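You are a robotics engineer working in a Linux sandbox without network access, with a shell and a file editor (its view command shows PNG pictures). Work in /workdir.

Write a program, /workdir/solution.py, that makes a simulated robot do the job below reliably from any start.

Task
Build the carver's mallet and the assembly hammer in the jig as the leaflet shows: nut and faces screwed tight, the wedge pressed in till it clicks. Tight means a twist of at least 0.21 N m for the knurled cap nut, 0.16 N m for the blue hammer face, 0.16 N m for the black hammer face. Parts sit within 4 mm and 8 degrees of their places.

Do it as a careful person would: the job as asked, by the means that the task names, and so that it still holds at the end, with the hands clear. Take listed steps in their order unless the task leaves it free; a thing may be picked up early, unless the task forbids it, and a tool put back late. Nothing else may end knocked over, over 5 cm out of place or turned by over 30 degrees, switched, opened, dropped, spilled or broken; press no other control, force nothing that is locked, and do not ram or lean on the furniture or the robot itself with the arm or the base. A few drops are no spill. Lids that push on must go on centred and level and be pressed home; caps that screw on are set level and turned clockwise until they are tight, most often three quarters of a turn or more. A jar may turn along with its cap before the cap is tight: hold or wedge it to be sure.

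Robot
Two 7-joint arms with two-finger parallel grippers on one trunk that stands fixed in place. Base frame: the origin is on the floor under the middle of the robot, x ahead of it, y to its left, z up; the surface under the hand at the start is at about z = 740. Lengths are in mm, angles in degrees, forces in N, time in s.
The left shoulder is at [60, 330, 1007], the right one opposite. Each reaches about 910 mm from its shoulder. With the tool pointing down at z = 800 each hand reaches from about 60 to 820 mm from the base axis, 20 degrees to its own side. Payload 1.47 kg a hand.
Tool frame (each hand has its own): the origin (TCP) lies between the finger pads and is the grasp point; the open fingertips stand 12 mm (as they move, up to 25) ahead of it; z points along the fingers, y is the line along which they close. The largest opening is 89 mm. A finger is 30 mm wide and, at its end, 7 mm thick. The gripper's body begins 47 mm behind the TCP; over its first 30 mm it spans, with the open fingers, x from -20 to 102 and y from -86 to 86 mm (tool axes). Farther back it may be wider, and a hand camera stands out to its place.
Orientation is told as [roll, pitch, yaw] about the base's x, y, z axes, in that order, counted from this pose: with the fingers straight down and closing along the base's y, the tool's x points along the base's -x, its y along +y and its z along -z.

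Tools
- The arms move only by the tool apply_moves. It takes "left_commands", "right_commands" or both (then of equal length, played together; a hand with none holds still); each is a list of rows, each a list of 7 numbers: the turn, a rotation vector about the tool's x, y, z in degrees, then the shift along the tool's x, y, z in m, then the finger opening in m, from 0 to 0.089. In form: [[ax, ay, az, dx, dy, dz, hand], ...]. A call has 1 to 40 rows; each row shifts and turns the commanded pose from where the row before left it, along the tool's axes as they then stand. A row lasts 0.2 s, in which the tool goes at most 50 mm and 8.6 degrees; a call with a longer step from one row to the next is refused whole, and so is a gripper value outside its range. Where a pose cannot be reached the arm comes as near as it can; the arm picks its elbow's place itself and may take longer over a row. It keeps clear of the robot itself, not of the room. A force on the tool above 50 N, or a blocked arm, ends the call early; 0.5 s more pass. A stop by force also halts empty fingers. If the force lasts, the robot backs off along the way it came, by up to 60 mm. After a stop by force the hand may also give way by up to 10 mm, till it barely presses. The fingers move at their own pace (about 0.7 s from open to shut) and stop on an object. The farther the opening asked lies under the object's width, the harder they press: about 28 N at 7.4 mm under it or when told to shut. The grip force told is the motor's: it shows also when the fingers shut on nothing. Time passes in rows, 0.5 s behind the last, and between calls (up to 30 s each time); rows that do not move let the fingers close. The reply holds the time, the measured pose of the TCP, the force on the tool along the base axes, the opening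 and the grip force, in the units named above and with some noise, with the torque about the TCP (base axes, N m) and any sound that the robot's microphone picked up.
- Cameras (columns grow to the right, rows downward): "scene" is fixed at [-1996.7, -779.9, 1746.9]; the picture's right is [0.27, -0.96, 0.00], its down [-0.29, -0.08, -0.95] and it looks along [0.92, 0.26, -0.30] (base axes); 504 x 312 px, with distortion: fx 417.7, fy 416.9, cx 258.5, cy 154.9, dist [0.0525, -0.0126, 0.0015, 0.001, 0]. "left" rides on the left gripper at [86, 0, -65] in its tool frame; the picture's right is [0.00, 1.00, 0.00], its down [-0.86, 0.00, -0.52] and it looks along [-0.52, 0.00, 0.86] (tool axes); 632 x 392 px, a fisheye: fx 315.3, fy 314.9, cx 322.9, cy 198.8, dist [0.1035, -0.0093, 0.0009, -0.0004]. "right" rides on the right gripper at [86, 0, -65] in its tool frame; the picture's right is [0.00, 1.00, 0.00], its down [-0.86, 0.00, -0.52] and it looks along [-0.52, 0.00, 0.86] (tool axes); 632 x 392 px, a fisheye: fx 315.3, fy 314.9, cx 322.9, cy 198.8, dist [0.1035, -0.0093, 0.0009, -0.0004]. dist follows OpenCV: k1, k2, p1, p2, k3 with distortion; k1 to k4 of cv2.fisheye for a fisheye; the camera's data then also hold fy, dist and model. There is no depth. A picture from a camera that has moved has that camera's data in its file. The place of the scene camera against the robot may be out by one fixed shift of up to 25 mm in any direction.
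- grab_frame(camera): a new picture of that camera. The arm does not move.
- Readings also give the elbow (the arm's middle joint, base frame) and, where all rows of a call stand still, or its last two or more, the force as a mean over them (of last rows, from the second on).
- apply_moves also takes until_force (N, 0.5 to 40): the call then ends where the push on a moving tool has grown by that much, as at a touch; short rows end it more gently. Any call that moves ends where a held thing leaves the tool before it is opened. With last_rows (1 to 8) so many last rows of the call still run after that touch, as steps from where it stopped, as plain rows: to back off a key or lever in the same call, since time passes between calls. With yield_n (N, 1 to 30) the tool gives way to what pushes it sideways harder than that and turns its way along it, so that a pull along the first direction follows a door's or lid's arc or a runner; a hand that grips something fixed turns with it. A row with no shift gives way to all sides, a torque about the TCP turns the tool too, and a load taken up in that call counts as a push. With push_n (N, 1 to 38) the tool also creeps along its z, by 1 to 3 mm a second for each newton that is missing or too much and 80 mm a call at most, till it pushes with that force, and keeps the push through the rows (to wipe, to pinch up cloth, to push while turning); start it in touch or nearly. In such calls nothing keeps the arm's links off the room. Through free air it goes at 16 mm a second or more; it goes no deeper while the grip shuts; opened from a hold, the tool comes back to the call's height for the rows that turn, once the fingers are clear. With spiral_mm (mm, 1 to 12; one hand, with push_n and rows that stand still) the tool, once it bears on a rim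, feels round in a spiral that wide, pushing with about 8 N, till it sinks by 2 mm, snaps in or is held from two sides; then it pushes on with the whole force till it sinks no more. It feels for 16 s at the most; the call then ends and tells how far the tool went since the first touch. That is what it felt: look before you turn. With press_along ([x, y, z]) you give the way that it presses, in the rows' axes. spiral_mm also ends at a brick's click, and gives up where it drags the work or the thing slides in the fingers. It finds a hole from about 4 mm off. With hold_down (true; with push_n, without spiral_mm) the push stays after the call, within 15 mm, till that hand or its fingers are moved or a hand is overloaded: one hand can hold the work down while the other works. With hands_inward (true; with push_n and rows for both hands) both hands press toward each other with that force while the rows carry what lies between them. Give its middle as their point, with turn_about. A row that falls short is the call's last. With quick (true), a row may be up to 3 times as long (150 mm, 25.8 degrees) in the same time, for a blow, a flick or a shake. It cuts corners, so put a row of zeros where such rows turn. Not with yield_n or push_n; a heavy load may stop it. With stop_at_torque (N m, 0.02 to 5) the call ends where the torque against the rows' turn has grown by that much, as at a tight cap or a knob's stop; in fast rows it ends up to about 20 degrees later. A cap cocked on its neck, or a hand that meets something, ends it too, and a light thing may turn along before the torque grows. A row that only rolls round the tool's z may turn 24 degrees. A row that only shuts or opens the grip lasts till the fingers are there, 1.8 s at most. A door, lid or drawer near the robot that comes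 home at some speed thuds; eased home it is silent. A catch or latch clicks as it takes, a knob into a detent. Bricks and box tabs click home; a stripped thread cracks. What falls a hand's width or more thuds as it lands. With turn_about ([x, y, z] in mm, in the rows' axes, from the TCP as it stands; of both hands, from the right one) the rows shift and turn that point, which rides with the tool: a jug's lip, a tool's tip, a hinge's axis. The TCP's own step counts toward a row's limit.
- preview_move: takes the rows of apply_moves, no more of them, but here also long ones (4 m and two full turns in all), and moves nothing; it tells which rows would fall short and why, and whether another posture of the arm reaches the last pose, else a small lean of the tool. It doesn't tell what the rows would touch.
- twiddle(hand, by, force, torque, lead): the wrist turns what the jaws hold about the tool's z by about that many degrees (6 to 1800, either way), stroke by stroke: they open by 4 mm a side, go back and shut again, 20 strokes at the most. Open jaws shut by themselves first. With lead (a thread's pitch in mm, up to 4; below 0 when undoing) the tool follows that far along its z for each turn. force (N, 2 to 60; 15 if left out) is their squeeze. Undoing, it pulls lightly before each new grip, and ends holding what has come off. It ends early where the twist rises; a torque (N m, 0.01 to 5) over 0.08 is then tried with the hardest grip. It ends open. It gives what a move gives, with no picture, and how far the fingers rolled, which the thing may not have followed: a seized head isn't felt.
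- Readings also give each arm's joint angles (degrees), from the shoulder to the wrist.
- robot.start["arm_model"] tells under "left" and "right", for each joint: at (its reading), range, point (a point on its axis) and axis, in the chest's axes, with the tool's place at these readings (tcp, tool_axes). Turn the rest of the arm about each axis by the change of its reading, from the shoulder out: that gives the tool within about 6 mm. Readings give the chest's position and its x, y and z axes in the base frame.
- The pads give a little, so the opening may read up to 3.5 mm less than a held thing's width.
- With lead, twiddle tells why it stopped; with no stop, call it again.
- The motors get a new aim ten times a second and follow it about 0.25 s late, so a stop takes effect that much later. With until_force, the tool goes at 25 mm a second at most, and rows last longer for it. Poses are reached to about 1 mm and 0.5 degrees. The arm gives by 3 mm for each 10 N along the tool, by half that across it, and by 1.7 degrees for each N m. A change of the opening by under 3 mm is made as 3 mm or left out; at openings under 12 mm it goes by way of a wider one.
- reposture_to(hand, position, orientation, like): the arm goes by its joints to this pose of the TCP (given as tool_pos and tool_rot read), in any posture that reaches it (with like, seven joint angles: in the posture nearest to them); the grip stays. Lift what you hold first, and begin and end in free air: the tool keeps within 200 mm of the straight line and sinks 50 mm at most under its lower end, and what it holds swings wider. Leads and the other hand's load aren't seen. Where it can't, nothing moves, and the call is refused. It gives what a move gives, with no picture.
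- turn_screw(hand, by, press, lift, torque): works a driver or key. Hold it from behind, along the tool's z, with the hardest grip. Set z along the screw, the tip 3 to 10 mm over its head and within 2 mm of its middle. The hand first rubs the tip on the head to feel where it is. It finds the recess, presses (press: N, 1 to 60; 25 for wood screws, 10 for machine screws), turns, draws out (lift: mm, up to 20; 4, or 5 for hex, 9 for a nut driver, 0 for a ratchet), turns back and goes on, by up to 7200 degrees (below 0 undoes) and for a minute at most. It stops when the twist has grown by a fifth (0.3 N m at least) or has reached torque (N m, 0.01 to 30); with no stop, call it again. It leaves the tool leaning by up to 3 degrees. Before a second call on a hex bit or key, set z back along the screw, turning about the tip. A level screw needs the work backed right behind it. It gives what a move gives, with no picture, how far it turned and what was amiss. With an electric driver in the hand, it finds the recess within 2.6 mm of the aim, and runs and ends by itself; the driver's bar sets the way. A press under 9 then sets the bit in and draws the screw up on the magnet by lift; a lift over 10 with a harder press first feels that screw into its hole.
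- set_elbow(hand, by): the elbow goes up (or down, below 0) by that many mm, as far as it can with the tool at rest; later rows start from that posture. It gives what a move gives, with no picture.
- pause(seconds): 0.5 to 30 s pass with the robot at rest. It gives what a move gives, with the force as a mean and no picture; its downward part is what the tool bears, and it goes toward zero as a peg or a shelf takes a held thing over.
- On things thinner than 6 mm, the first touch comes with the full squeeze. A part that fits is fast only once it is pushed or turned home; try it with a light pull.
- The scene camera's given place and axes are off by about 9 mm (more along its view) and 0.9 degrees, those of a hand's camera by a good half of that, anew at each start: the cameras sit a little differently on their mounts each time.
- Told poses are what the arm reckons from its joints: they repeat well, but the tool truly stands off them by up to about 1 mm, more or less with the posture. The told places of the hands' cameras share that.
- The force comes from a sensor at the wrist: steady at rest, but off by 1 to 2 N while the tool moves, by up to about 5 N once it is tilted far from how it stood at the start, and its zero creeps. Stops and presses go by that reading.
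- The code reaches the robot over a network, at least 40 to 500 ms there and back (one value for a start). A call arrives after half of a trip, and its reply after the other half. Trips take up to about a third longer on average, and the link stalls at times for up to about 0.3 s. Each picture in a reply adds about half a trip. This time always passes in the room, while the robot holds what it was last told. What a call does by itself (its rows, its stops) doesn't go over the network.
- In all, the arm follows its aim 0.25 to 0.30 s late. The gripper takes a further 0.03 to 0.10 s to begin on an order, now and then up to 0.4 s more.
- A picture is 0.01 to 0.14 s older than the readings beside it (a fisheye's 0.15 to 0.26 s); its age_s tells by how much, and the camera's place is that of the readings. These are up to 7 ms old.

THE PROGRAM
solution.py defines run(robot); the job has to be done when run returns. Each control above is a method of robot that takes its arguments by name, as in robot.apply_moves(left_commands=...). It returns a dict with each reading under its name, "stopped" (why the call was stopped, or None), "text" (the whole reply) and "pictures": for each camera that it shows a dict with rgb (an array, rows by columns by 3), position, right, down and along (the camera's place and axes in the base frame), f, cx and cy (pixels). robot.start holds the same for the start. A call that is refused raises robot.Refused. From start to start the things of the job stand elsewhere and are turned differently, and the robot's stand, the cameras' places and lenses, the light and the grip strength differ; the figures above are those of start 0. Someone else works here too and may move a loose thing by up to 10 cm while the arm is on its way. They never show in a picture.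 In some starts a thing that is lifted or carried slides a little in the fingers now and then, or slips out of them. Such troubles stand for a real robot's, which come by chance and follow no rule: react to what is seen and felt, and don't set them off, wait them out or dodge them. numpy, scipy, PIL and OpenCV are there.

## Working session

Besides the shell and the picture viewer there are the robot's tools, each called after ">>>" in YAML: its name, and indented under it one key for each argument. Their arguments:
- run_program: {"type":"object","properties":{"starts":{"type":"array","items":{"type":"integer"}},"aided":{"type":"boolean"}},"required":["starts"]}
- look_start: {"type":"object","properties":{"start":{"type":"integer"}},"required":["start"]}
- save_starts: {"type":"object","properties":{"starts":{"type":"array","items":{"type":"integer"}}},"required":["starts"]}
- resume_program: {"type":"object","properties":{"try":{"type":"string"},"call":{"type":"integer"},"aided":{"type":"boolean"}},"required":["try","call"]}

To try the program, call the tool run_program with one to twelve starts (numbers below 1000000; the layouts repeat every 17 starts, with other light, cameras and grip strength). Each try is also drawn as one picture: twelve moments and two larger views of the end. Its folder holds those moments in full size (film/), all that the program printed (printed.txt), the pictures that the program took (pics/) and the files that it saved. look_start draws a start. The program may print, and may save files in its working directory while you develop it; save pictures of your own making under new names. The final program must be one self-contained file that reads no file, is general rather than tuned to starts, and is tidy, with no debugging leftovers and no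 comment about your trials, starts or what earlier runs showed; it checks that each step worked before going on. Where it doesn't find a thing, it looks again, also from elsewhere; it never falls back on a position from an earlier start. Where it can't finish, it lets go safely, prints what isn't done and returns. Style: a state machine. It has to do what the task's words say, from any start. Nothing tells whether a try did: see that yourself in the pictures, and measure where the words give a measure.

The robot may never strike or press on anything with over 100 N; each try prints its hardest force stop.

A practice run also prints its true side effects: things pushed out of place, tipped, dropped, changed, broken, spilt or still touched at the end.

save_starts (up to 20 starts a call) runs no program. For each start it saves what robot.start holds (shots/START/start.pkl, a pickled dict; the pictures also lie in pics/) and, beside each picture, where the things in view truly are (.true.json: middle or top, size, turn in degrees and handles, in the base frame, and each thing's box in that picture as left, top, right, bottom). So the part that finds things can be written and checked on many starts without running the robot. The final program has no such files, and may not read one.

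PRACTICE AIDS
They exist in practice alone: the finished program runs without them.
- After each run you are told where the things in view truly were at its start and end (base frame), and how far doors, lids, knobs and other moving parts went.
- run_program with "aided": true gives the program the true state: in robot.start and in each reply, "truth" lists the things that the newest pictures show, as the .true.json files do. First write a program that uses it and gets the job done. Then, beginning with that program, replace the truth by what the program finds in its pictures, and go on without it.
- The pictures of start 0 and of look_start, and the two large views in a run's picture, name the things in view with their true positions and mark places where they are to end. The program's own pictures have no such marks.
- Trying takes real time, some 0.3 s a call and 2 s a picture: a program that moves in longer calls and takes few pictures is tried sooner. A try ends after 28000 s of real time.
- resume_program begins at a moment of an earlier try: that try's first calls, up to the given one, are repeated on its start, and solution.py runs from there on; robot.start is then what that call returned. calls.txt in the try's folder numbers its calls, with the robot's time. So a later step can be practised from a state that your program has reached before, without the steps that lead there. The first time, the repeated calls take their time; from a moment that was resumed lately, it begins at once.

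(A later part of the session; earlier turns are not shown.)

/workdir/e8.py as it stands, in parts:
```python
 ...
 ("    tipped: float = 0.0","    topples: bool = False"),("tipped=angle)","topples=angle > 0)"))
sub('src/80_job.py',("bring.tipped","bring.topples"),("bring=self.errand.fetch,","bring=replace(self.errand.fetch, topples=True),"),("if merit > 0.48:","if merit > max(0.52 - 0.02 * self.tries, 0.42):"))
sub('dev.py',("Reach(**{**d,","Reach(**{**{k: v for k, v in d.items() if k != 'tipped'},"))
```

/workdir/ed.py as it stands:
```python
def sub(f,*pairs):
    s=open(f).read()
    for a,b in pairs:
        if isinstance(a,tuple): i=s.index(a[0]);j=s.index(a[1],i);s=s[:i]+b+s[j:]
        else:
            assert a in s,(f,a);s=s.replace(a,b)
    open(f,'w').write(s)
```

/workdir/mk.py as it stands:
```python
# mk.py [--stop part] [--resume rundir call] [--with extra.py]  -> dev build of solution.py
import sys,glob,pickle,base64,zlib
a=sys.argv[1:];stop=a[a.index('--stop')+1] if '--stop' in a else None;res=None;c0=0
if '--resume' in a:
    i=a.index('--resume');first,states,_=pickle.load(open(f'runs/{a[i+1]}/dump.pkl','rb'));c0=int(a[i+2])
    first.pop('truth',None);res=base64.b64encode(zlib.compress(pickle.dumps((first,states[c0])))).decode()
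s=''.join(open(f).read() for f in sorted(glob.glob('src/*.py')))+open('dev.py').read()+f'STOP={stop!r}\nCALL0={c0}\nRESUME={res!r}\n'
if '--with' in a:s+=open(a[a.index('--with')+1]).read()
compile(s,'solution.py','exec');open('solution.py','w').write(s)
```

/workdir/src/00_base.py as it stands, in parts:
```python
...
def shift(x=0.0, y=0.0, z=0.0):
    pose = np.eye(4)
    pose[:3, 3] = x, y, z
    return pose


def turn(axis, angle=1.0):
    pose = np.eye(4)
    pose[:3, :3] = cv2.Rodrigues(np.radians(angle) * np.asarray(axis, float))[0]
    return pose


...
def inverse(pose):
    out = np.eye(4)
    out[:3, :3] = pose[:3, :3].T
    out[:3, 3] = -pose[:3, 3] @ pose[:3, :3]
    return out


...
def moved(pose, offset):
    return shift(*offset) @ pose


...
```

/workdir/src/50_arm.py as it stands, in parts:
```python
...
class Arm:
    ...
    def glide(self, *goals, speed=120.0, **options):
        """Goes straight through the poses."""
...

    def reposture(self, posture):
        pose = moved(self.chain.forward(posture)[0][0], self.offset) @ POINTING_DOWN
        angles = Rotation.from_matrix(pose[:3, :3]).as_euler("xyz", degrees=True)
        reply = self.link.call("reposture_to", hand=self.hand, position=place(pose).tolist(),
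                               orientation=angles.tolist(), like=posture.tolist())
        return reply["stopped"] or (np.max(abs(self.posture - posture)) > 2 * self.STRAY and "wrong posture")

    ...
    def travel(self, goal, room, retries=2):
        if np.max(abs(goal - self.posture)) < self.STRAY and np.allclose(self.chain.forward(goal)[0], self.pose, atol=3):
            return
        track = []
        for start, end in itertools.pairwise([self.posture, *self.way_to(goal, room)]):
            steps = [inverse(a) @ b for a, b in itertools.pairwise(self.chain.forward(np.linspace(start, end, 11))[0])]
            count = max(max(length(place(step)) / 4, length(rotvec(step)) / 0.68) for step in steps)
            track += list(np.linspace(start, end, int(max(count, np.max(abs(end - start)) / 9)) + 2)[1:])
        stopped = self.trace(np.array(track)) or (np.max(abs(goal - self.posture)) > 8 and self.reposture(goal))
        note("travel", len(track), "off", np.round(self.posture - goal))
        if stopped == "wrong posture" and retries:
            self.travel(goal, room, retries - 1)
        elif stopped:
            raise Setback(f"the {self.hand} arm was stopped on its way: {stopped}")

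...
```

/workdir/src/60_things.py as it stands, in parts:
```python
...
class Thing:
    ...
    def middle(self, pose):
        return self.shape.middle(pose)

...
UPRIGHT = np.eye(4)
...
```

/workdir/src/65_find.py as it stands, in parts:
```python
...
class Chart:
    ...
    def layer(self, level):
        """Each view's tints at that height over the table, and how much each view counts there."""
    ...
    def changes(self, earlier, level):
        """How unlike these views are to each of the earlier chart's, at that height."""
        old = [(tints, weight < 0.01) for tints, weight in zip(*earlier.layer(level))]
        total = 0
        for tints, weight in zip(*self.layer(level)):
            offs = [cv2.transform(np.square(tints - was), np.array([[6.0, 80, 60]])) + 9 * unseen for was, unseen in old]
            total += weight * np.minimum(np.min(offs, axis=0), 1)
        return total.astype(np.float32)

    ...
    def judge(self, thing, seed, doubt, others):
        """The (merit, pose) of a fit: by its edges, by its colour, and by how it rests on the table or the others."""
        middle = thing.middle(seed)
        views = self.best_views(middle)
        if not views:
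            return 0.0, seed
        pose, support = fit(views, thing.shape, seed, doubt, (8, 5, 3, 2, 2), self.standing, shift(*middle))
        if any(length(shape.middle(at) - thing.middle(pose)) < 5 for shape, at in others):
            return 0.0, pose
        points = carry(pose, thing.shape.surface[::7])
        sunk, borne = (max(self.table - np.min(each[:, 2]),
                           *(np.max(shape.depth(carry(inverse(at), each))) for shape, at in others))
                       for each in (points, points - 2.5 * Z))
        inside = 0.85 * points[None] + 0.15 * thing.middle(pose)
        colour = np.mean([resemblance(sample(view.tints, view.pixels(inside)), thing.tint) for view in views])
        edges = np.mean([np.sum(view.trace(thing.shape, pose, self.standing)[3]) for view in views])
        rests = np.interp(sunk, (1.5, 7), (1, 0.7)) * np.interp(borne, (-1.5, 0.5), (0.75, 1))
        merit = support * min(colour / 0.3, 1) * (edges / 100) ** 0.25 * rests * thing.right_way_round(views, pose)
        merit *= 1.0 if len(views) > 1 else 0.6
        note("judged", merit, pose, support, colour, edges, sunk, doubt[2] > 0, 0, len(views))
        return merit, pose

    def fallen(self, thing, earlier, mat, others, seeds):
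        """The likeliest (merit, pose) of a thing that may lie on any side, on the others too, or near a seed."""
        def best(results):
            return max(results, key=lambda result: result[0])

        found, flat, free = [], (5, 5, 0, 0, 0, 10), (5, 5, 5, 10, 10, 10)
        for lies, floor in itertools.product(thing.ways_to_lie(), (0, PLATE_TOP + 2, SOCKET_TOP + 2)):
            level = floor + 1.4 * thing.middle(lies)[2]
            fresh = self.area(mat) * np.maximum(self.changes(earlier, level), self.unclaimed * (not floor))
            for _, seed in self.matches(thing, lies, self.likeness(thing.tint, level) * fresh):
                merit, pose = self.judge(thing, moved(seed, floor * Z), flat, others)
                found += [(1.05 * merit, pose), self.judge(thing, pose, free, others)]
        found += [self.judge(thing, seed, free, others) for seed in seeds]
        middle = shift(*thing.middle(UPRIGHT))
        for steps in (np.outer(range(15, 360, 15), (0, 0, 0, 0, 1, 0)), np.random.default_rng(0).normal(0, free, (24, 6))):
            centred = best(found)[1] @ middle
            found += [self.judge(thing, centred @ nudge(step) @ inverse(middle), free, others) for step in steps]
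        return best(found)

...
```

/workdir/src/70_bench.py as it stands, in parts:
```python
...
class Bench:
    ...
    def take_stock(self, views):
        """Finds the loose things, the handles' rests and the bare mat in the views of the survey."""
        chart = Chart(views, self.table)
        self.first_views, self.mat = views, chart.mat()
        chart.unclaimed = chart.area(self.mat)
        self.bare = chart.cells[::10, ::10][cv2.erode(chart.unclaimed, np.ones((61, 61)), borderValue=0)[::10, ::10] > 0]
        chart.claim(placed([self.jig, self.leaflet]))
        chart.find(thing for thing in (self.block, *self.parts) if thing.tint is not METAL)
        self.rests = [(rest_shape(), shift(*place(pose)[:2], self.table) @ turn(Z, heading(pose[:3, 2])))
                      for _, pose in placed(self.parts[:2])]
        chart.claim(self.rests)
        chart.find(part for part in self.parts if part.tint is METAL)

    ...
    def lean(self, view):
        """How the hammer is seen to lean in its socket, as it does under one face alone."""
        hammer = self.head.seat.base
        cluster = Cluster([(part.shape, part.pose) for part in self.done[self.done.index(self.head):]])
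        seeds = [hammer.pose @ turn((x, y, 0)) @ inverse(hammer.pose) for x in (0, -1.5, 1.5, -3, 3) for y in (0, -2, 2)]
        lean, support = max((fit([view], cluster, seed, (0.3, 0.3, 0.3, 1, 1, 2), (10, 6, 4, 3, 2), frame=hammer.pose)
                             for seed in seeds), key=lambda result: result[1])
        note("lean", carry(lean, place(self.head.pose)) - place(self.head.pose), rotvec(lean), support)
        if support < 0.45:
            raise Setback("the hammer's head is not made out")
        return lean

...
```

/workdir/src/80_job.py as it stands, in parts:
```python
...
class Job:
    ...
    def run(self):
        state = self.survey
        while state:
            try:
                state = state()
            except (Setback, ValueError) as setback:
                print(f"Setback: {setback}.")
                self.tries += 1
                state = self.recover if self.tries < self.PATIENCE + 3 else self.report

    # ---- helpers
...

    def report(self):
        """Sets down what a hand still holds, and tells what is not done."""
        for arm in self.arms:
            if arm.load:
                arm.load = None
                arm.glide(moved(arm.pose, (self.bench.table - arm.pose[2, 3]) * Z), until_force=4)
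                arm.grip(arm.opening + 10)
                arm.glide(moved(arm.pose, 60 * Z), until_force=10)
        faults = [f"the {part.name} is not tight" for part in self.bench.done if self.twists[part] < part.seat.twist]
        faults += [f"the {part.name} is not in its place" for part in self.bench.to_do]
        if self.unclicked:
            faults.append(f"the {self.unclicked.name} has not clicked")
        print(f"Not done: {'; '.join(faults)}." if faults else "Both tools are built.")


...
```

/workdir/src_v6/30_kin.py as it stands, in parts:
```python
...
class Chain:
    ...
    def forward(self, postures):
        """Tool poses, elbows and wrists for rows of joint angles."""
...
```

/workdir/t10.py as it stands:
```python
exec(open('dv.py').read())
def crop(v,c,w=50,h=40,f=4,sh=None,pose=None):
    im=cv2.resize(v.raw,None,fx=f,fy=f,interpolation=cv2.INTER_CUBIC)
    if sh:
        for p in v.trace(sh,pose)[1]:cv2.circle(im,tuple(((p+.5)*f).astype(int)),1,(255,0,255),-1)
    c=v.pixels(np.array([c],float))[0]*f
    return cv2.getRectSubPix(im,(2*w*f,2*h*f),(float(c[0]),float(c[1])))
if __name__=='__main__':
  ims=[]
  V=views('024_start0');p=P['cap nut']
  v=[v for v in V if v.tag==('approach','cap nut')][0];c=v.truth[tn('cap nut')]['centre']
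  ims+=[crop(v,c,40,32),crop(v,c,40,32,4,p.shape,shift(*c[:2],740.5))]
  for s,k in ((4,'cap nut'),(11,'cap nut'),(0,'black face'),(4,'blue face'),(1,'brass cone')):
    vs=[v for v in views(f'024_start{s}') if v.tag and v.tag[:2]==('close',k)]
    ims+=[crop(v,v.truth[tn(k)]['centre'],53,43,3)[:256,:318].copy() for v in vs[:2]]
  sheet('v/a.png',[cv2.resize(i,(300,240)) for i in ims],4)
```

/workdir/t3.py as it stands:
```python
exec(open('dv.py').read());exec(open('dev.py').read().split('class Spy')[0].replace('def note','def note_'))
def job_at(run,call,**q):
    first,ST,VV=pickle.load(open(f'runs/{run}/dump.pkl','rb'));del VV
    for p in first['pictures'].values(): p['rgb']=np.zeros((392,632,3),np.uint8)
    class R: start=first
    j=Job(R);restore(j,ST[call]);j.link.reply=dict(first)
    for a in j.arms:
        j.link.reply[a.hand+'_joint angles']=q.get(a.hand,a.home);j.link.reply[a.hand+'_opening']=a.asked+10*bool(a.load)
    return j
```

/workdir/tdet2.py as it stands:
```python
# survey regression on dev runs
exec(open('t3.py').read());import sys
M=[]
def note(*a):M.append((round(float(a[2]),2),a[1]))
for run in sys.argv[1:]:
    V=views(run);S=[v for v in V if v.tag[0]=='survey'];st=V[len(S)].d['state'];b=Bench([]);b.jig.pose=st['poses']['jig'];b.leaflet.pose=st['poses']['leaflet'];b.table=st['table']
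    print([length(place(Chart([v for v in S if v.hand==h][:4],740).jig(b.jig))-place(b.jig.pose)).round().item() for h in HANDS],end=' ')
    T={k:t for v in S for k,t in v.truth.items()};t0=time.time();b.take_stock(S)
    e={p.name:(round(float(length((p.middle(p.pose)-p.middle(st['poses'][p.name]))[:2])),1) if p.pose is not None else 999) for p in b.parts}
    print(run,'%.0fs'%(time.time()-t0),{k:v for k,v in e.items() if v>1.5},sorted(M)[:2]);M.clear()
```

```bash
cd /workdir && export OMP_NUM_THREADS=1 && (python3 tdet2.py $(cd runs; ls -d 025_start6[0-6] 025_start6[89] 025_start7[01] 023_* ) > o1.txt 2>&1 &) ; (python3 tfall2.py 0 1 2 3 4 5 6 7 8 9 10 11 > o2.txt 2>&1 &) ; cat src/10_shape.py src/20_view.py src/30_kin.py
```

```text
# ------------------------------------------------------------------ shapes

def oval(a, b, power, count):
    """Points and outward normals round a superellipse."""
    phi = np.arange(count) * 2 * np.pi / count
    way = np.stack([np.cos(phi), np.sin(phi)], axis=1)
    way /= (np.sum(abs(way) ** power, axis=1) ** (1 / power))[:, None]
    normal = unit(np.sign(way) * abs(way) ** (power - 1) / (a, b))
    return np.c_[way * (a, b), np.zeros(count)], np.c_[normal, np.zeros(count)]


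class Shape:
    """A rigid thing: the edges that a camera sees of it and the room that it fills."""

    RAY_STEPS = np.r_[1.5:12:1.5, 12:60:3, 60:140:5]

    def __init__(self, spacing=2.0):
        self.spacing = spacing
        self.edges = np.zeros((0, 13))
        self.skins = []
        self.solids = []
        self.hollows = []
        self.bulk = []

    def add_edge(self, points, tangents, normal_a, normal_b, rounding=0.0):
        columns = np.broadcast_arrays(points, tangents, normal_a, normal_b)
        self.edges = np.r_[self.edges, np.c_[np.hstack(columns), np.full(len(points), rounding)]]

    def add_line(self, start, end, normal_a=Z, normal_b=Z, rounding=0.0):
        start, way = np.asarray(start, float), np.subtract(end, start)
        count = max(2, int(length(way) / self.spacing))
        shares = (np.arange(count)[:, None] + 0.8) / (count + 0.6)
        self.add_edge(start + shares * way, unit(way), normal_a, normal_b, rounding)

    def add_rim(self, centre, a, b, facing, side, power=2, rounding=0.0, count=16):
        """An oval edge. Facing: 1 up, -1 down, 0 painted on a wall. Side: 1 outer, -1 bore, 0 painted on a face."""
        points, out = oval(a, b, power, max(count, int(np.pi * (a + b) / self.spacing)))
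        flat, wall = facing * Z, side * out
        self.add_edge(points + centre, np.cross(Z, out), flat if facing else wall, wall if side else flat, rounding)

    def add_loft(self, sections, power=2, pose=np.eye(4), hollow=False):
        """A body through oval sections (z, half width in x, half width in y)."""
        z, a, b = np.array(sections, float).T
        back = inverse(pose)

        def depth(points):
            p = carry(back, points)
            half_x, half_y = np.interp(p[..., 2], z, a), np.interp(p[..., 2], z, b)
            x, y = abs(p[..., 0]) + 1e-6, abs(p[..., 1]) + 1e-6
            share = ((x / half_x) ** power + (y / half_y) ** power) ** (1 / power)
            return np.minimum(np.hypot(x, y) * (1 / share - 1), np.minimum(p[..., 2] - z[0], z[-1] - p[..., 2]))

        (self.hollows if hollow else self.solids).append(depth)
        if not hollow:
            half = max(a), max(b), (z[-1] - z[0]) / 2
            self.bulk.append((pose @ shift(z=z[0] + half[2]), half, min(half[:2])))
            levels = np.linspace(z[0] + 1, z[-1] - 1, max(2, int((z[-1] - z[0]) / self.spacing)))
            grid = np.array([oval(np.interp(h, z, a), np.interp(h, z, b), power, 48)[0] + h * Z for h in levels])
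            grid = carry(pose, grid)
            around = np.roll(grid, -1, axis=1) - np.roll(grid, 1, axis=1)
            self.skins.append((grid, unit(np.cross(around, np.gradient(grid, axis=0)))))

    def add_turned(self, profile, pose=np.eye(4), hollow=False):
        self.add_loft([(z, radius, radius) for z, radius in profile], 2, pose, hollow)

    def add_box(self, low, high, rounding=0.0, edges=True):
        middle, half = np.add(low, high) / 2, np.subtract(high, low) / 2
        self.solids.append(lambda points: np.min(half - abs(points - middle), axis=-1))
        self.bulk.append((shift(*middle), half, 0.0))
        if edges:
            for (along, u, v), s, t in itertools.product(((X, Y, Z), (Y, Z, X), (Z, X, Y)), (-1, 1), (-1, 1)):
                centre = middle + (s * u + t * v) * half
                self.add_line(centre - along * half, centre + along * half, s * u, t * v, rounding)

    def depth(self, points):
        """About how far the points lie inside the thing; below zero outside."""
        inside = np.max([solid(points) for solid in self.solids], axis=0)
        for hollow in self.hollows:
            inside = np.minimum(inside, -hollow(points))
        return inside

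    def hides(self, points, eye, margin):
        rays = points[:, None] + unit(eye - points)[:, None] * self.RAY_STEPS[:, None]
        return np.max(self.depth(rays), axis=1) > -margin

    def corners(self):
        return np.concatenate([carry(centre, CORNERS * half) for centre, half, _ in self.bulk])

    def middle(self, pose):
        corners = self.corners()
        return carry(pose, (corners.min(axis=0) + corners.max(axis=0)) / 2)

    @cached_property
    def surface(self):
        return np.concatenate([self.edges[:, :3]] + [grid.reshape(-1, 3) for grid, _ in self.skins])

    def lowered(self, pose, level):
        """The pose, moved up or down till the thing touches that level."""
        return moved(pose, (level - np.min(carry(pose, self.surface)[:, 2])) * Z)

    def screens(self, points, eye):
        """Which of the points, however far off, lie behind the thing."""
        corners, rays = self.corners(), points - eye + 1e-9
        crossings = np.sort([(corners.min(axis=0) - 1 - eye) / rays, (corners.max(axis=0) + 1 - eye) / rays], axis=0)
        enter = np.maximum(crossings[0].max(axis=1), 0)
        leave = np.minimum(crossings[1].min(axis=1), 1 - 2 / length(rays))
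        behind = enter < leave
        samples = eye + rays[behind] * np.linspace(enter[behind], leave[behind], 24)[..., None]
        behind[behind] = np.max(self.depth(samples), axis=0) > -0.5
        return behind

    def outline(self, eye):
        """Points, tangents and weights of the edges that are seen from there."""
        points, tangents, normal_a, normal_b, rounding = np.hsplit(self.edges, [3, 6, 9, 12])
        sight = unit(eye - points)
        front_a, front_b = dot(normal_a, sight), dot(normal_b, sight)
        painted = dot(normal_a, normal_b) > 0.99
        crease = (front_a > 0) & (front_b > 0)
        corner = normal_a + normal_b
        grazing = unit(np.cross(tangents, sight))
        grazing *= np.sign(dot(grazing, corner))[:, None]
        points = points + rounding * (np.where(crease[:, None], unit(corner), grazing) - corner)
        seen = np.maximum(front_a, front_b) > np.where(painted, 0.25, 0.0)
        found = [(points[seen], tangents[seen], np.where(crease & ~painted, 0.3, 1.0)[seen])]
        for grid, normals in self.skins:
            front = dot(normals, eye - grid)
            i, j = np.nonzero(front * np.roll(front, -1, axis=1) < 0)
            k = (j + 1) % grid.shape[1]
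            share = (front[i, j] / (front[i, j] - front[i, k]))[:, None]
            limb = grid[i, j] * (1 - share) + grid[i, k] * share
            normal = normals[i, j] * (1 - share) + normals[i, k] * share
            found.append((limb, unit(np.cross(normal, eye - limb)), np.ones(len(limb))))
        points, tangents, weights = (np.concatenate(column) for column in zip(*found))
        seen = ~self.hides(points, eye, -0.35 - 1.5 * np.clip(self.depth(points), 0, 1.2))
        return points[seen], tangents[seen], weights[seen]


@dataclass
class Cluster:
    """Shapes that are joined, each with its pose."""
    members: list

    def outline(self, eye):
        found = []
        for shape, pose in self.members:
            points, tangents, weights = shape.outline(carry(inverse(pose), eye))
            points, seen = carry(pose, points), np.ones(len(points), bool)
            for other, at in self.members:
                if other is not shape:
                    seen &= ~other.screens(carry(inverse(at), points), carry(inverse(at), eye))
            found.append((points[seen], tangents[seen] @ pose[:3, :3].T, weights[seen]))
        return [np.concatenate(column) for column in zip(*found)]


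# ----------------------------------------------------------------- cameras

def fingertip(opening):
    """How far the fingertips stand ahead of the TCP: they swing on 55 mm links."""
    return np.sqrt(55.0 ** 2 - (opening / 2 - 8.9) ** 2) - 30.0


def finger_shape(opening):
    shape, tip = Shape(), fingertip(opening)
    for side in (-1, 1):
        for inner, outer, front, back in ((0, 8, 0, 25), (0, 16, 25, 45), (-6, 42, 45, 70)):
            near, far = sorted((side * (opening / 2 + inner), side * (opening / 2 + outer)))
            shape.add_box((-15.5, near, tip - back), (15.5, far, tip - front), edges=False)
    return shape


class Camera:
    """A hand's fisheye, with corrections to the mount and lens that the robot tells."""

    DOUBT = np.array([4, 4, 4, 0.6, 0.6, 0.6, 1.0, 1.0, 1.0])

    def __init__(self, picture, tool):
        told = shift(*picture["position"])
        axes = np.array([picture["right"], picture["down"], picture["along"]]).T
        told[:3, :3] = Rotation.from_matrix(axes).as_matrix()
        self.told_mount = inverse(tool) @ told
        self.focal = np.array([picture["f"], picture["fy"]])
        self.centre = np.array([picture["cx"], picture["cy"]])
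        self.distortion = np.r_[1.0, picture["dist"]][::-1]
        self.correction = np.zeros(len(self.DOUBT))

    @property
    def mount(self):
        return self.told_mount @ nudge(self.correction)

    def pixels(self, points):
        radius = np.hypot(points[..., 0], points[..., 1]) + 1e-9
        theta = np.arctan2(radius, points[..., 2])
        scale = theta * np.polyval(self.distortion, np.minimum(theta, 1.5) ** 2) / radius
        focal, centre = self.focal + self.correction[6], self.centre + self.correction[7:9]
        return points[..., :2] * scale[..., None] * focal + centre


def sample(image, pixels, outside=0):
    flat = pixels.reshape(len(pixels), -1, 2).astype(np.float32)
    values = cv2.remap(image, flat, None, cv2.INTER_LINEAR, borderValue=[outside] * 4)
    return values.reshape(pixels.shape[:-1] + image.shape[2:])


class View:
    """One picture of a hand's camera, taken at rest."""

    def __init__(self, camera, rgb, tool, opening):
        self.camera, self.tool = camera, tool
        self.rgb = cv2.GaussianBlur(np.asarray(rgb, np.float32), (0, 0), 0.7)
        self.noise = 0.3 + np.median(length(np.diff(self.rgb, axis=1)))
        self.fingers = finger_shape(opening)

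    @cached_property
    def tints(self):
        """Brightness, redness and blueness of each pixel, less those of the mat, the least red wide area."""
        red, green, blue = np.log(self.rgb + 12).transpose(2, 0, 1)
        tints = np.dstack([(red + green + blue) / 3, red - green, blue - green])
        some = tints[::3, ::3].reshape(-1, 3)
        return tints - np.median(some[abs(some[:, 1] - np.percentile(some[:, 1], 14)) < 0.05], axis=0)

    @property
    def pose(self):
        return self.tool @ self.camera.mount

    def pixels(self, points):
        return self.camera.pixels(carry(inverse(self.pose), points))

    def window(self, others):
        """A mask of the pixels that lie clear of the fingers and of the other (shape, pose)."""
        mask = np.zeros(self.rgb.shape[:2], np.uint8)
        mask[5:-5, 5:-5] = 1
        for shape, pose in [(self.fingers, self.tool), *others]:
            for centre, half, _ in shape.bulk:
                corners = self.pixels(carry(pose @ centre, CORNERS * np.add(half, 3)))
                cv2.fillConvexPoly(mask, cv2.convexHull(corners.astype(np.int32)), 0)
        return mask

    def shows(self, points, others=()):
        """Which points lie in the picture, with neither the fingers nor the other (shape, pose) before them."""
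        pixels, eye = self.pixels(points), place(self.pose)
        seen = np.all((pixels > 4) & (pixels < np.array(self.rgb.shape[1::-1]) - 5), axis=-1)
        for shape, pose in [(self.fingers, self.tool), *others]:
            back = inverse(pose)
            seen[seen] = ~shape.screens(carry(back, points[seen]), carry(back, eye))
        return seen

    def trace(self, shape, pose, others=()):
        """The visible outline of a shape: its points, their pixels, the normals there, and weights."""
        points, tangents, weights = shape.outline(place(inverse(pose) @ self.pose))
        seen = self.shows(carry(pose, points), others)
        points, tangents = points[seen], tangents[seen]
        pixels = self.pixels(carry(pose, points))
        way = unit(self.pixels(carry(pose, points + 0.1 * tangents)) - pixels)
        return points, pixels, way[:, ::-1] * (1, -1), weights[seen]

    def nearest_edges(self, pixels, normals, reach):
        """For each pixel the distance along its normal to the likeliest edge, and how clear that is."""
        steps = np.arange(-np.ceil(reach) - 1.5, np.ceil(reach) + 1.6, 0.5)
        line = pixels[:, None] + steps[:, None] * normals[:, None]
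        aside = (normals[:, ::-1] * (1, -1))[:, None]
        before, middle, after = (sample(self.rgb, line + k * aside) for k in (-1.3, 0, 1.3))
        colour = (before + middle + after) / 3
        slope = length(colour[:, 2:] - colour[:, :-2])
        askew = length(after - before)[:, 2:-2] / 2.6
        left, top, right, steps = slope[:, :-2], slope[:, 1:-1], slope[:, 2:], steps[2:-2]
        peak = (top >= left) & (top > right) & (top > 1.5 * askew)
        clear = peak * np.clip(top / self.noise - 1.0, 0, None)
        best = np.argmax(np.sqrt(clear) * np.exp(-(steps / reach) ** 2), axis=1)
        left, top, right, clear = (a[np.arange(len(best)), best] for a in (left, top, right, clear))
        offsets = steps[best] + 0.25 * (left - right) / np.minimum(left - 2 * top + right, -1e-6)
        return np.where(clear > 0, offsets, 0.0), clear / (clear + 1.0)


@dataclass
class Match:
    """Outline points of a shape and the picture's edges that they belong on."""
    view: View
    points: np.ndarray
    targets: np.ndarray
    normals: np.ndarray
    weights: np.ndarray
    clear: np.ndarray

    def gaps(self, pose):
        return dot(self.view.pixels(carry(pose, self.points)) - self.targets, self.normals)

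    def support(self, pose):
        return np.sum(self.weights * np.minimum(2 * self.clear, 1) * np.exp(-(self.gaps(pose) / 1.3) ** 2))


def match_outline(view, shape, pose, reach, others=()):
    points, pixels, normals, weights = view.trace(shape, pose, others)
    if len(points) < 8:
        return None
    offsets, clear = view.nearest_edges(pixels, normals, reach)
    return Match(view, points, pixels + offsets[:, None] * normals, normals, weights, clear)


def fit(views, shape, pose, doubt, reaches=(5, 3, 2), others=(), frame=None, cameras=(), settled=None):
    """Moves a shape, and corrects the given cameras, till its outline lies on the pictures' edges.

    Doubt: how far it may shift along and turn about the axes of the frame. Settled: matches known beforehand.
    Returns the pose and the share of the outline that the pictures bear out.
    """
    frame = shift(*place(pose)) if frame is None else frame
    start = inverse(frame) @ pose
    doubt = np.concatenate([doubt] + [camera.DOUBT for camera in cameras])
    state = np.concatenate([np.zeros(6)] + [camera.correction for camera in cameras])
    free = np.flatnonzero(doubt)

    def adopt(values):
        for camera, correction in zip(cameras, values[6:].reshape(-1, len(Camera.DOUBT))):
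            camera.correction = correction.copy()
        return frame @ nudge(values) @ start

    def gaps(values):
        trial = adopt(values)
        return np.concatenate([match.gaps(trial) for match in matches])

    for reach in reaches:
        matches = settled or list(filter(None, (match_outline(view, shape, pose, reach, others) for view in views)))
        if not matches:
            return pose, 0.0
        now = gaps(state)
        slopes = np.array([gaps(state + 0.01 * way) - now for way in np.eye(len(state))[free]]).T / 0.01
        trust, step = np.concatenate([match.weights * match.clear for match in matches]), np.zeros(len(free))
        for scale in (reach, reach / 2, reach / 3):
            weighted = slopes.T * trust / (1 + ((now + slopes @ step) / scale) ** 2)
            step = -np.linalg.solve(weighted @ slopes + np.diag(doubt[free] ** -2.0),
                                    weighted @ now + state[free] / doubt[free] ** 2)
        state[free] += step
        pose = adopt(state)
    return pose, sum(match.support(pose) for match in matches) / sum(match.weights.sum() for match in matches)


# -------------------------------------------------------------- kinematics

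def spins(axis, angles):
    """Rotation matrices about one axis for many angles in radians."""
    cross = np.cross(np.eye(3), axis)
    angles = np.asarray(angles)[..., None, None]
    return np.eye(3) + np.sin(angles) * cross + (1 - np.cos(angles)) * cross @ cross


def apply(matrices, vectors):
    return (matrices @ vectors[..., None])[..., 0]


class Chain:
    """An arm whose joints turn about z and y by turns when it stands upright."""

    AXES = (Z, Y, Z, Y, Z, Y, Z)
    COMFORT = np.array([(-130, 130), (-70, 95), (-110, 110), (34, 152), (-168, 168), (-75, 135), (-168, 168)])

    def __init__(self, start, hand):
        model = start["arm_model"][hand]
        pose = shift(*start["chest position"])
        pose[:3, :3] = np.transpose(start["chest axes"])
        points, signs = [], []
        for point, axis, angle, upright in zip(model["point"], model["axis"], model["at"], self.AXES):
            points.append(carry(pose, point))
            signs.append(np.sign(pose[:3, :3] @ axis @ upright))
            pose = pose @ shift(*point) @ turn(unit(np.array(axis)), -angle) @ inverse(shift(*point))
        self.signs = np.array(signs)
        self.shoulder = points[1]
        self.upper, self.fore = points[3] - points[1], points[5] - points[3]
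        self.hand = carry(pose, model["tcp"]) - points[5]
        self.tool_axes = Rotation.from_matrix(pose[:3, :3] @ np.transpose(model["tool_axes"])).as_matrix()
        limits = np.array(model["range"])
        self.low = np.maximum(limits[:, 0] + 5, self.COMFORT[:, 0])
        self.high = np.minimum(limits[:, 1] - 5, self.COMFORT[:, 1])

    def forward(self, postures):
        """Tool poses, elbows and wrists for rows of joint angles."""
        angles = np.radians(np.atleast_2d(postures) * self.signs)
        turns = list(itertools.accumulate((spins(a, q) for a, q in zip(self.AXES, angles.T)), np.matmul))
        elbows = self.shoulder + turns[2] @ self.upper
        wrists = elbows + turns[3] @ self.fore
        tools = np.tile(np.eye(4), (len(angles), 1, 1))
        tools[:, :3, :3], tools[:, :3, 3] = turns[6] @ self.tool_axes, wrists + turns[5] @ self.hand
        return tools, elbows, wrists

    def postures(self, tool):
        """All rows of joint angles that give this pose, for a sweep of the last joint."""
        q7 = np.radians(np.tile(np.arange(self.low[6], self.high[6], 2.0), 2))
        branch = np.repeat((-1, 1), len(q7) // 2)
        hand = tool[:3, :3] @ self.tool_axes.T @ spins(Z, -q7)
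        span = place(tool) - hand @ self.hand - self.shoulder
        upper, fore = length(self.upper), length(self.fore)
        straight = np.arctan2(self.upper[0], self.upper[2]) - np.arctan2(self.fore[0], self.fore[2])
        with np.errstate(invalid="ignore"):
            q4 = straight + np.arccos((dot(span, span) - upper ** 2 - fore ** 2) / (2 * upper * fore))
            in_fore = spins(Y, -q4) @ self.upper + self.fore
            in_hand = apply(hand.transpose(0, 2, 1), span)
            q6 = branch * np.arccos(in_fore[:, 2] / np.hypot(in_hand[:, 0], in_hand[:, 2]))
        q6 -= np.arctan2(in_hand[:, 0], in_hand[:, 2])
        bent = apply(spins(Y, q6), in_hand)
        q5 = np.arctan2(0, in_fore[:, 0]) - np.arctan2(bent[:, 1], bent[:, 0])
        arm = hand @ spins(Y, -q6) @ spins(Z, -q5) @ spins(Y, -q4)
        q1, q3 = np.arctan2(arm[:, 1, 2], arm[:, 0, 2]), np.arctan2(arm[:, 2, 1], -arm[:, 2, 0])
        q2 = np.arccos(np.clip(arm[:, 2, 2], -1, 1))
        angles = np.r_[np.c_[q1, q2, q3, q4, q5, q6, q7], np.c_[q1 + np.pi, -q2, q3 + np.pi, q4, q5, q6, q7]]
        angles = (np.degrees(angles[np.isfinite(angles).all(axis=1)]) * self.signs + 180) % 360 - 180
        return angles[np.all((angles >= self.low) & (angles <= self.high), axis=1)]

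    def strain(self, postures):
        """How awkward postures are: the elbow swung out, or a joint near its end."""
        room = np.minimum(postures - self.low, self.high - postures)
        return (postures[..., 2] / 45) ** 2 + (postures[..., 4] / 140) ** 2 + np.sum(np.exp(-room / 10), axis=-1)

    def follow(self, posture, tool):
        """The posture that a straight move to this pose leads to, the joints turning the least; or None."""
        for _ in range(8):
            tools = self.forward(posture + 1e-4 * np.eye(8, 7, -1))[0]
            errors = ((tool - tools)[:, :3] / (1, 1, 1, 300)).reshape(8, -1)
            if length(errors[0]) < 5e-4:
                return posture if np.all((posture >= self.low) & (posture <= self.high)) else None
            step = np.linalg.lstsq((errors[0] - errors[1:]).T / 1e-4, errors[0], rcond=1e-3)[0]
            posture = posture + step * min(1, 15 / length(step))
        return None

    def easiest(self, tool, count=3):
        """A few clearly different postures for this pose, the least strained first."""
        postures, found = self.postures(tool), []
        while len(postures) and len(found) < count:
            found.append(postures[np.argmin(self.strain(postures))])
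            postures = postures[np.max(abs(postures - found[-1]), axis=1) > 25]
        return found


def aimed(yaw, tilt):
    """A tool that leans from straight down towards a heading, with its camera on that side."""
    return turn(Z, yaw) @ turn(Y, -tilt) @ turn(X, 180)
```

```bash
cd /workdir && cat src/15_parts.py; awk 'length>120{print FILENAME":"FNR": "length}' src/*.py
```

```text
# ------------------------------------------------------------------- parts
# A part's z is its axis in the assembly and starts at the side that goes on first.
# Oval parts are wide along y. The jig's x points away from the robot.

PLATE_TOP, SOCKET_TOP = 10.3, 52.3
MALLET_SOCKET, HAMMER_SOCKET = (50.0, 70.3), (-45.8, -70.2)
MALLET_SHOULDER, SPINDLE_END, MALLET_END = 118.0, 222.0, 235.0
HAMMER_SHOULDER, HAMMER_END = 180.5, 237.0
HEAD_AXIS, HEAD_END, STUD_END = 22.0, 45.0, 54.0
BLADE = 19.0


def jig_shape():
    shape = Shape(3.0)
    shape.add_box((-100.3, -115.3, 0), (100.3, 115.3, PLATE_TOP), 0.3)
    shape.edges = shape.edges[shape.edges[:, 2] > PLATE_TOP - 0.01]
    for x, y in itertools.product((-91.7, 91.7), (-106.6, 106.6)):
        shape.add_rim((x, y, PLATE_TOP + 0.3), 4.2, 4.2, 1, 0)
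    card = PLATE_TOP + 0.8
    for x in (-80.5, -20.0):
        shape.add_line((x, 101.4, card), (x, -29.2, card))
    for y in (101.4, 60.5, 42.6, 32.2, 14.4, 4.2, -29.2):
        shape.add_line((-73, y, card), (-27, y, card))
    for (x, y), a, b, power in ((MALLET_SOCKET, 16.7, 16.7, 2), (HAMMER_SOCKET, 12.3, 16.8, 2.9)):
        shape.add_turned([(PLATE_TOP, 31.6), (SOCKET_TOP, 31.6)], shift(x, y))
        shape.add_loft([(PLATE_TOP, a, b), (SOCKET_TOP + 5, a, b)], power, shift(x, y), hollow=True)
        shape.add_rim((x, y, SOCKET_TOP), 31.6, 31.6, 1, 1)
        shape.add_rim((x, y, SOCKET_TOP), a, b, 1, 0, power)
    return shape


def mallet_handle_shape():
    shape = Shape(2.5)
    shape.add_turned([(0, 13.5), (3, 15.9), (40, 16.1), (60, 15.6), (85, 13.5), (102, 13.3), (115, 15.9),
                      (MALLET_SHOULDER, 15.9)])
    shape.add_turned([(MALLET_SHOULDER, 9), (217.6, 9), (SPINDLE_END, 4.5)])
    shape.add_turned([(SPINDLE_END, 3.3), (MALLET_END, 3.3)])
    shape.add_rim(0 * Z, 15.9, 15.9, -1, 1, rounding=4.0)
    shape.add_rim(MALLET_SHOULDER * Z, 15.9, 15.9, 1, 1)
    shape.add_rim(217.6 * Z, 9, 9, 1, 1)
    shape.add_rim(MALLET_END * Z, 3.3, 3.3, 1, 1)
    return shape


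def hammer_handle_shape():
    shape = Shape(2.5)
    shape.add_loft([(0, 11.7, 16.1), (45, 11.7, 16.1), (90, 10.2, 14.5), (130, 9.3, 12), (155, 9.3, 12.2),
                    (175, 11.7, 15.6), (HAMMER_SHOULDER, 11.7, 15.6)], 2.8)
    shape.add_loft([(HAMMER_SHOULDER, 8.6, 11.9), (HAMMER_END, 8.6, 11.9)], 2.8)
    shape.add_rim(0 * Z, 11.7, 16.1, -1, 1, 2.8, 3.4)
    shape.add_rim(HAMMER_SHOULDER * Z, 11.7, 15.6, 1, 1, 2.8)
    shape.add_rim(HAMMER_END * Z, 8.6, 11.9, 1, 1, 2.8, 2.5)
    return shape


def ring_shape(height, top, bottom, bore, power=2):
    shape = Shape(1.8)
    shape.add_loft([(0, *bottom), (height, *top)], power)
    shape.add_loft([(-5, *bore), (height + 5, *bore)], power, hollow=True)
    for z, facing, outer in ((0, -1, bottom), (height, 1, top)):
        shape.add_rim(z * Z, *outer, facing, 1, power)
        shape.add_rim(z * Z, *bore, facing, -1, power)
    return shape


def nut_shape():
    shape = Shape(1.5)
    shape.add_turned([(0, 15.6), (13.4, 15.6), (16.2, 12), (18.4, 8), (19.8, 1)])
    shape.add_rim(0 * Z, 15.6, 15.6, -1, 1)
    shape.add_rim(0 * Z, 5, 5, -1, 0, count=48)
    shape.add_rim(13.4 * Z, 15.6, 15.6, 1, 0)
    return shape


def face_shape():
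    shape = Shape()
    shape.add_turned([(0, 22.8), (21.5, 22.8), (24, 20.5)])
    shape.add_rim(0 * Z, 22.8, 22.8, -1, 1, rounding=0.6)
    shape.add_rim(0 * Z, 5, 5, -1, 0, count=48)
    shape.add_rim(24 * Z, 22.8, 22.8, 1, 1, rounding=4.0)
    return shape


def wedge_shape():
    shape = Shape(1.2)
    shape.add_box((-6.9, -15.9, BLADE), (6.9, 15.9, 33), 1.4)
    shape.add_box((-0.5, -9.6, 0), (0.5, 9.6, BLADE + 4))
    return shape


def head_shape():
    shape = Shape()
    barrel = [(-HEAD_END, 22.8), (-22, 25), (0, 25.3), (22, 25), (HEAD_END, 22.8)]
    for end in (-1, 1):
        shape.add_rim(end * HEAD_END * Z, 22.8, 22.8, end, 1, rounding=3.0)
        shape.add_rim(end * STUD_END * Z, 3.1, 3.1, end, 1)
        shape.add_rim(end * 32.9 * Z, 23.8, 23.8, 0, 1)
        shape.add_rim(end * 40.2 * Z, 23.2, 23.2, 0, 1)
    lying = shift(z=HEAD_AXIS) @ turn(X, 90)
    shape.edges[:, :12] = (shape.edges[:, :12].reshape(-1, 4, 3) @ lying[:3, :3].T).reshape(-1, 12)
    shape.edges[:, 2] = np.clip(shape.edges[:, 2] + HEAD_AXIS, 0, 2 * HEAD_AXIS)
    shape.add_turned(barrel, lying)
    shape.add_turned([(-STUD_END, 3.1), (STUD_END, 3.1)], lying)
    shape.hollows.append(lambda points: abs(points[..., 2] - HEAD_AXIS) - HEAD_AXIS)
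    skin = shape.skins[0][0]
    skin[..., 2] = np.clip(skin[..., 2], 0, 2 * HEAD_AXIS)
    for z, facing in ((0, -1), (2 * HEAD_AXIS, 1)):
        shape.add_rim(z * Z, 9.0, 12.4, facing, 0, 2.9)
    return shape


def block_shape():
    shape = Shape(3.0)
    shape.add_box((-25, -30, 0), (25, 30, 25), 0.5)
    for x in (-3, 3):
        shape.add_line((x, -30, 25), (x, 30, 25))
    return shape


def leaflet_shape():
    """A board that leans back over its prop, from the middle of its lower edge."""
    shape = Shape(8.0)
    leaning = shift(z=4.5) @ turn(Y, 30)
    shape.add_box((0, -212, 0), (60, 212, 3), edges=False)
    shape.bulk.append((leaning @ shift(50, 0, 152), np.array([50, 214, 154]), 0.0))
    for start, end in (((0, -212, 0), (0, 212, 0)), ((0, -212, 0), (0, -212, 280)), ((0, 212, 0), (0, 212, 280))):
        shape.add_line(carry(leaning, start), carry(leaning, end))
    return shape


def rest_shape():
    """The wooden rest under a handle, from the table under the handle's butt, along x."""
    shape = Shape()
    shape.add_box((10, -27, 0), (205, 27, 10), edges=False)
    for start, end in ((18, 36), (173, 200)):
        shape.add_box((start, -26, 0), (end, 26, 28), edges=False)
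    return shape


src/50_arm.py:222: 121
src/65_find.py:47: 121
src/65_find.py:158: 123
src/70_bench.py:91: 121
src/70_bench.py:134: 121
```

```bash
cd /workdir && sleep 420; cat o1.txt o2.txt | cut -c1-420; cat t21.py
```

```text
[2.0, 2.0] 023_start50 5s {} [(0.6, 'hammer handle'), (0.6, 'wedge')]
[2.0, 2.0] 023_start51 6s {} [(0.57, 'wedge'), (0.59, 'brown ring')]
[2.0, 1.0] 023_start52 6s {} [(0.57, 'wedge'), (0.64, 'mallet handle')]
[2.0, 1.0] 023_start53 5s {} [(0.56, 'wedge'), (0.66, 'cap nut')]
[2.0, 2.0] 023_start56 6s {} [(0.59, 'orange ring'), (0.61, 'mallet handle')]
[1.0, 1.0] 023_start57 5s {} [(0.6, 'wedge'), (0.63, 'hammer handle')]
[2.0, 2.0] 025_start60 6s {} [(0.57, 'brass cone'), (0.59, 'brass disc')]
[1.0, 1.0] 025_start61 6s {} [(0.61, 'brass disc'), (0.62, 'wedge')]
[1.0, 2.0] 025_start62 6s {} [(0.54, 'cap nut'), (0.54, 'mallet handle')]
[2.0, 1.0] 025_start63 6s {} [(0.56, 'wedge'), (0.62, 'hammer handle')]
[2.0, 2.0] 025_start64 7s {} [(0.57, 'wedge'), (0.61, 'cap nut')]
[1.0, 1.0] 025_start65 6s {} [(0.56, 'cap nut'), (0.57, 'wedge')]
[1.0, 1.0] 025_start66 5s {} [(0.61, 'wedge'), (0.62, 'mallet handle')]
[2.0, 2.0] 025_start68 6s {} [(0.5, 'wedge'), (0.58, 'hammer handle')]
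[2.0, 2.0] 025_start69 6s {} [(0.59, 'wedge'), (0.65, 'hammer handle')]
[1.0, 1.0] 025_start70 5s {} [(0.56, 'wedge'), (0.62, 'cap nut')]
[1.0, 2.0] 025_start71 5s {} [(0.6, 'hammer handle'), (0.64, 'brass disc')]
0 141s search ok 15 [0.59 0.6 ] close ok 15 [0.75 0.78] 
1 127s search ok 10 [0.85 0.86] close ok 12 [0.67 0.75] [black ring search m0.28 d4 n2 e267] | [hammer head search m0.22 d1 n2 e214] | blue face OFF m0.32
2 74s search ok 8 [0.48 0.7 ] close ok 7 [0.69 0.73] blue face(t0 f0) m0.64 e3 a1
# t21.py run:part[:k] ... : close views of the k-th search of that part with the current locate result
exec(open('t10.py').read().split("if __name__")[0]);exec(open('t3.py').read());import sys
DBG=[]
def note(*a):
    if a[0]=='judged':DBG.append(a[1:])
def searches(run,V=None):
    V=V or views(run);G=[];old=[v for v in V if v.tag[0]=='survey']
    for i,v in enumerate(V):
        if v.tag[0]=='search':
            if V[i-1].tag[0]!='search':G.append([])
            G[-1].append(v)
    for g in G:
        st=g[0].d['state'];b=Bench([]);by={x.name:x for x in all_things(b)}
        for n,p in st['poses'].items():by[n].pose=p
        b.done=[by[n] for n in st['done']];b.table=st['table'];b.bare=st['bare'].astype(float);b.first_views=old;b.mat=st['mat'];b.rests=[(rest_shape(),p) for p in st['rests']]
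        p=b.missing[0];t=[v.truth[tn(p.name)] for v in g if tn(p.name) in v.truth]
        yield p,t and t[-1],g,b
if __name__=='__main__':
  ims=[]
  for a in sys.argv[1:]:
    run,name,*k=a.split(':');p,t,g,b=[s for s in searches(run) if s[0].name==name][int(k[0]) if k else 0]
    c=np.array(t['centre'],float);DBG.clear();m,pose=b.locate(p,g[-3:],c,45);print(a,m,p.middle(pose),angle_between(pose[:3,2],Z),{k:t[k] for k in t if k in('centre','tilt','yaw','foot_top_z')})
    for up in (1,-1):
        for d in sorted([d for d in DBG if d[1][2,2]*up>0],key=lambda d:-d[0])[:2]:print('    ',np.round([d[0],*p.middle(d[1]),angle_between(d[1][:3,2],Z),*d[2:7],p.right_way_round(g[-3:],d[1])],2))
    f=2 if 'head' in name else 1 if 'handle' in name else 4
    ims+=[crop(v,c,192//f,144//f,f,p.shape if i!=1 else None,pose) for i,v in enumerate(g[-3:])]
  sheet('v/a.png',ims,3)
```

```bash
cd /workdir && cat > e9.py <<'E'
from ed import sub
sub('src/50_arm.py',
("""        if np.max(abs(goal - self.posture)) < self.STRAY and np.allclose(self.chain.forward(goal)[0], self.pose, atol=3):
            return
""","""        if self.off(goal) < self.STRAY and np.allclose(self.chain.forward(goal)[0], self.pose, atol=3):
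            return
"""),
("""(np.max(abs(goal - self.posture)) > 8 and self.reposture(goal))""","""(self.off(goal) > 8 and self.reposture(goal))"""),
("""(np.max(abs(self.posture - posture)) > 2 * self.STRAY and "wrong posture")""","""(self.off(posture) > 2 * self.STRAY and "wrong posture")"""),
("""    def reposture(self, posture):
""","""    def off(self, posture):
        return np.max(abs(self.posture - posture))

    def reposture(self, posture):
"""))
sub('src/65_find.py',
("""        total = 0
        for tints, weight in zip(*self.layer(level)):
            offs = [cv2.transform(np.square(tints - was), np.array([[6.0, 80, 60]])) + 9 * unseen for was, unseen in old]
""","""        total, scales = 0, np.array([[6.0, 80, 60]])
        for tints, weight in zip(*self.layer(level)):
            offs = [cv2.transform(np.square(tints - was), scales) + 9 * unseen for was, unseen in old]
"""),
("""        middle = shift(*thing.middle(UPRIGHT))
        for steps in (np.outer(range(15, 360, 15), (0, 0, 0, 0, 1, 0)), np.random.default_rng(0).normal(0, free, (24, 6))):
""","""        middle, rolls = shift(*thing.middle(UPRIGHT)), np.outer(range(15, 360, 15), (0, 0, 0, 0, 1, 0))
        for steps in (rolls, np.random.default_rng(0).normal(0, free, (24, 6))):
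"""),
("np.interp(sunk, (1.5, 7), (1, 0.7))","np.interp(sunk, (1.5, 5.5), (1, 0.7))"))
sub('src/70_bench.py',
("""        self.bare = chart.cells[::10, ::10][cv2.erode(chart.unclaimed, np.ones((61, 61)), borderValue=0)[::10, ::10] > 0]
""","""        inner = cv2.erode(chart.unclaimed, np.ones((61, 61)), borderValue=0)
        self.bare = chart.cells[::10, ::10][inner[::10, ::10] > 0]
"""),
("""        seeds = [hammer.pose @ turn((x, y, 0)) @ inverse(hammer.pose) for x in (0, -1.5, 1.5, -3, 3) for y in (0, -2, 2)]
""","""        seeds = [hammer.pose @ turn((x, y, 0)) @ inverse(hammer.pose)
                 for x in (0, -1.5, 1.5, -3, 3) for y in (0, -2, 2)]
"""))
sub('src/80_job.py',
("""            except (Setback, ValueError) as setback:
                print(f"Setback: {setback}.")
                self.tries += 1
                state = self.recover if self.tries < self.PATIENCE + 3 else self.report
""","""            except (Setback, ValueError, cv2.error) as setback:
                print(f"Setback: {setback}.")
                self.tries += 1
                state = self.recover if self.tries < self.PATIENCE + 3 else self.unload
"""),
("""    def report(self):
        \"\"\"Sets down what a hand still holds, and tells what is not done.\"\"\"
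""","""    def unload(self):
        \"\"\"Gives up: a hand that still holds a part sets it down where it is.\"\"\"
"""),
("""                arm.glide(moved(arm.pose, 60 * Z), until_force=10)
        faults""","""                arm.glide(moved(arm.pose, 60 * Z), until_force=10)
        return self.report

    def report(self):
        faults"""))
E
python3 e9.py && awk 'length>120{print FILENAME":"FNR": "length}' src/*.py; OMP_NUM_THREADS=1 timeout 500 python3 t21.py 025_start62:collar "025_start60:hammer head" 2>&1 | cut -c1-200; cat o2.txt | cut -c1-420
```

```text
025_start62:collar 0.4570943892813199 [448.42 -75.73 767.4 ] 84.72617422411895 {'centre': [449.0, -75.0, 765.0], 'yaw': -20.0, 'tilt': 82, 'foot_top_z': [750.0, 780.0]}
     [  0.46 448.42 -75.73 767.4   84.73   0.46   0.99  94.63   1.14   1.     1.  ]
     [  0.45 444.68 -74.27 767.64  84.61   0.45   0.99  95.57   0.34   1.     1.  ]
     [  0.43 448.86 -76.16 770.22  96.61   0.44   0.99  84.3   -0.46   1.     1.  ]
     [  0.4  448.17 -78.89 755.29  92.96   0.58   0.99  86.15   5.11   1.     1.  ]
025_start60:hammer head 1.089498849040026 [ 473.56 -297.95  766.45] 63.51334347656371 {'centre': [473.0, -298.0, 765.0], 'yaw': 150.0, 'tilt': 90, 'foot_top_z': [732.0, 797.0]}
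     [   1.09  473.56 -297.95  766.45   63.51    0.7     0.69  282.67    0.32    1.      1.2 ]
     [   1.09  473.55 -297.94  766.46   63.41    0.7     0.69  283.33    0.32    1.      1.2 ]
     [   1.09  473.55 -297.93  766.47  116.65    0.7     0.69  283.67    0.29    1.      1.2 ]
     [   1.08  473.57 -297.97  766.43  117.62    0.69    0.69  292.33    0.34    1.      1.2 ]
0 141s search ok 15 [0.59 0.6 ] close ok 15 [0.75 0.78] 
1 127s search ok 10 [0.85 0.86] close ok 12 [0.67 0.75] [black ring search m0.28 d4 n2 e267] | [hammer head search m0.22 d1 n2 e214] | blue face OFF m0.32
2 74s search ok 8 [0.48 0.7 ] close ok 7 [0.69 0.73] blue face(t0 f0) m0.64 e3 a1
```

```bash
cd /workdir && python3 mk.py --with x_inj.py && cp -r src src_v7
```

```text
(no output)
```

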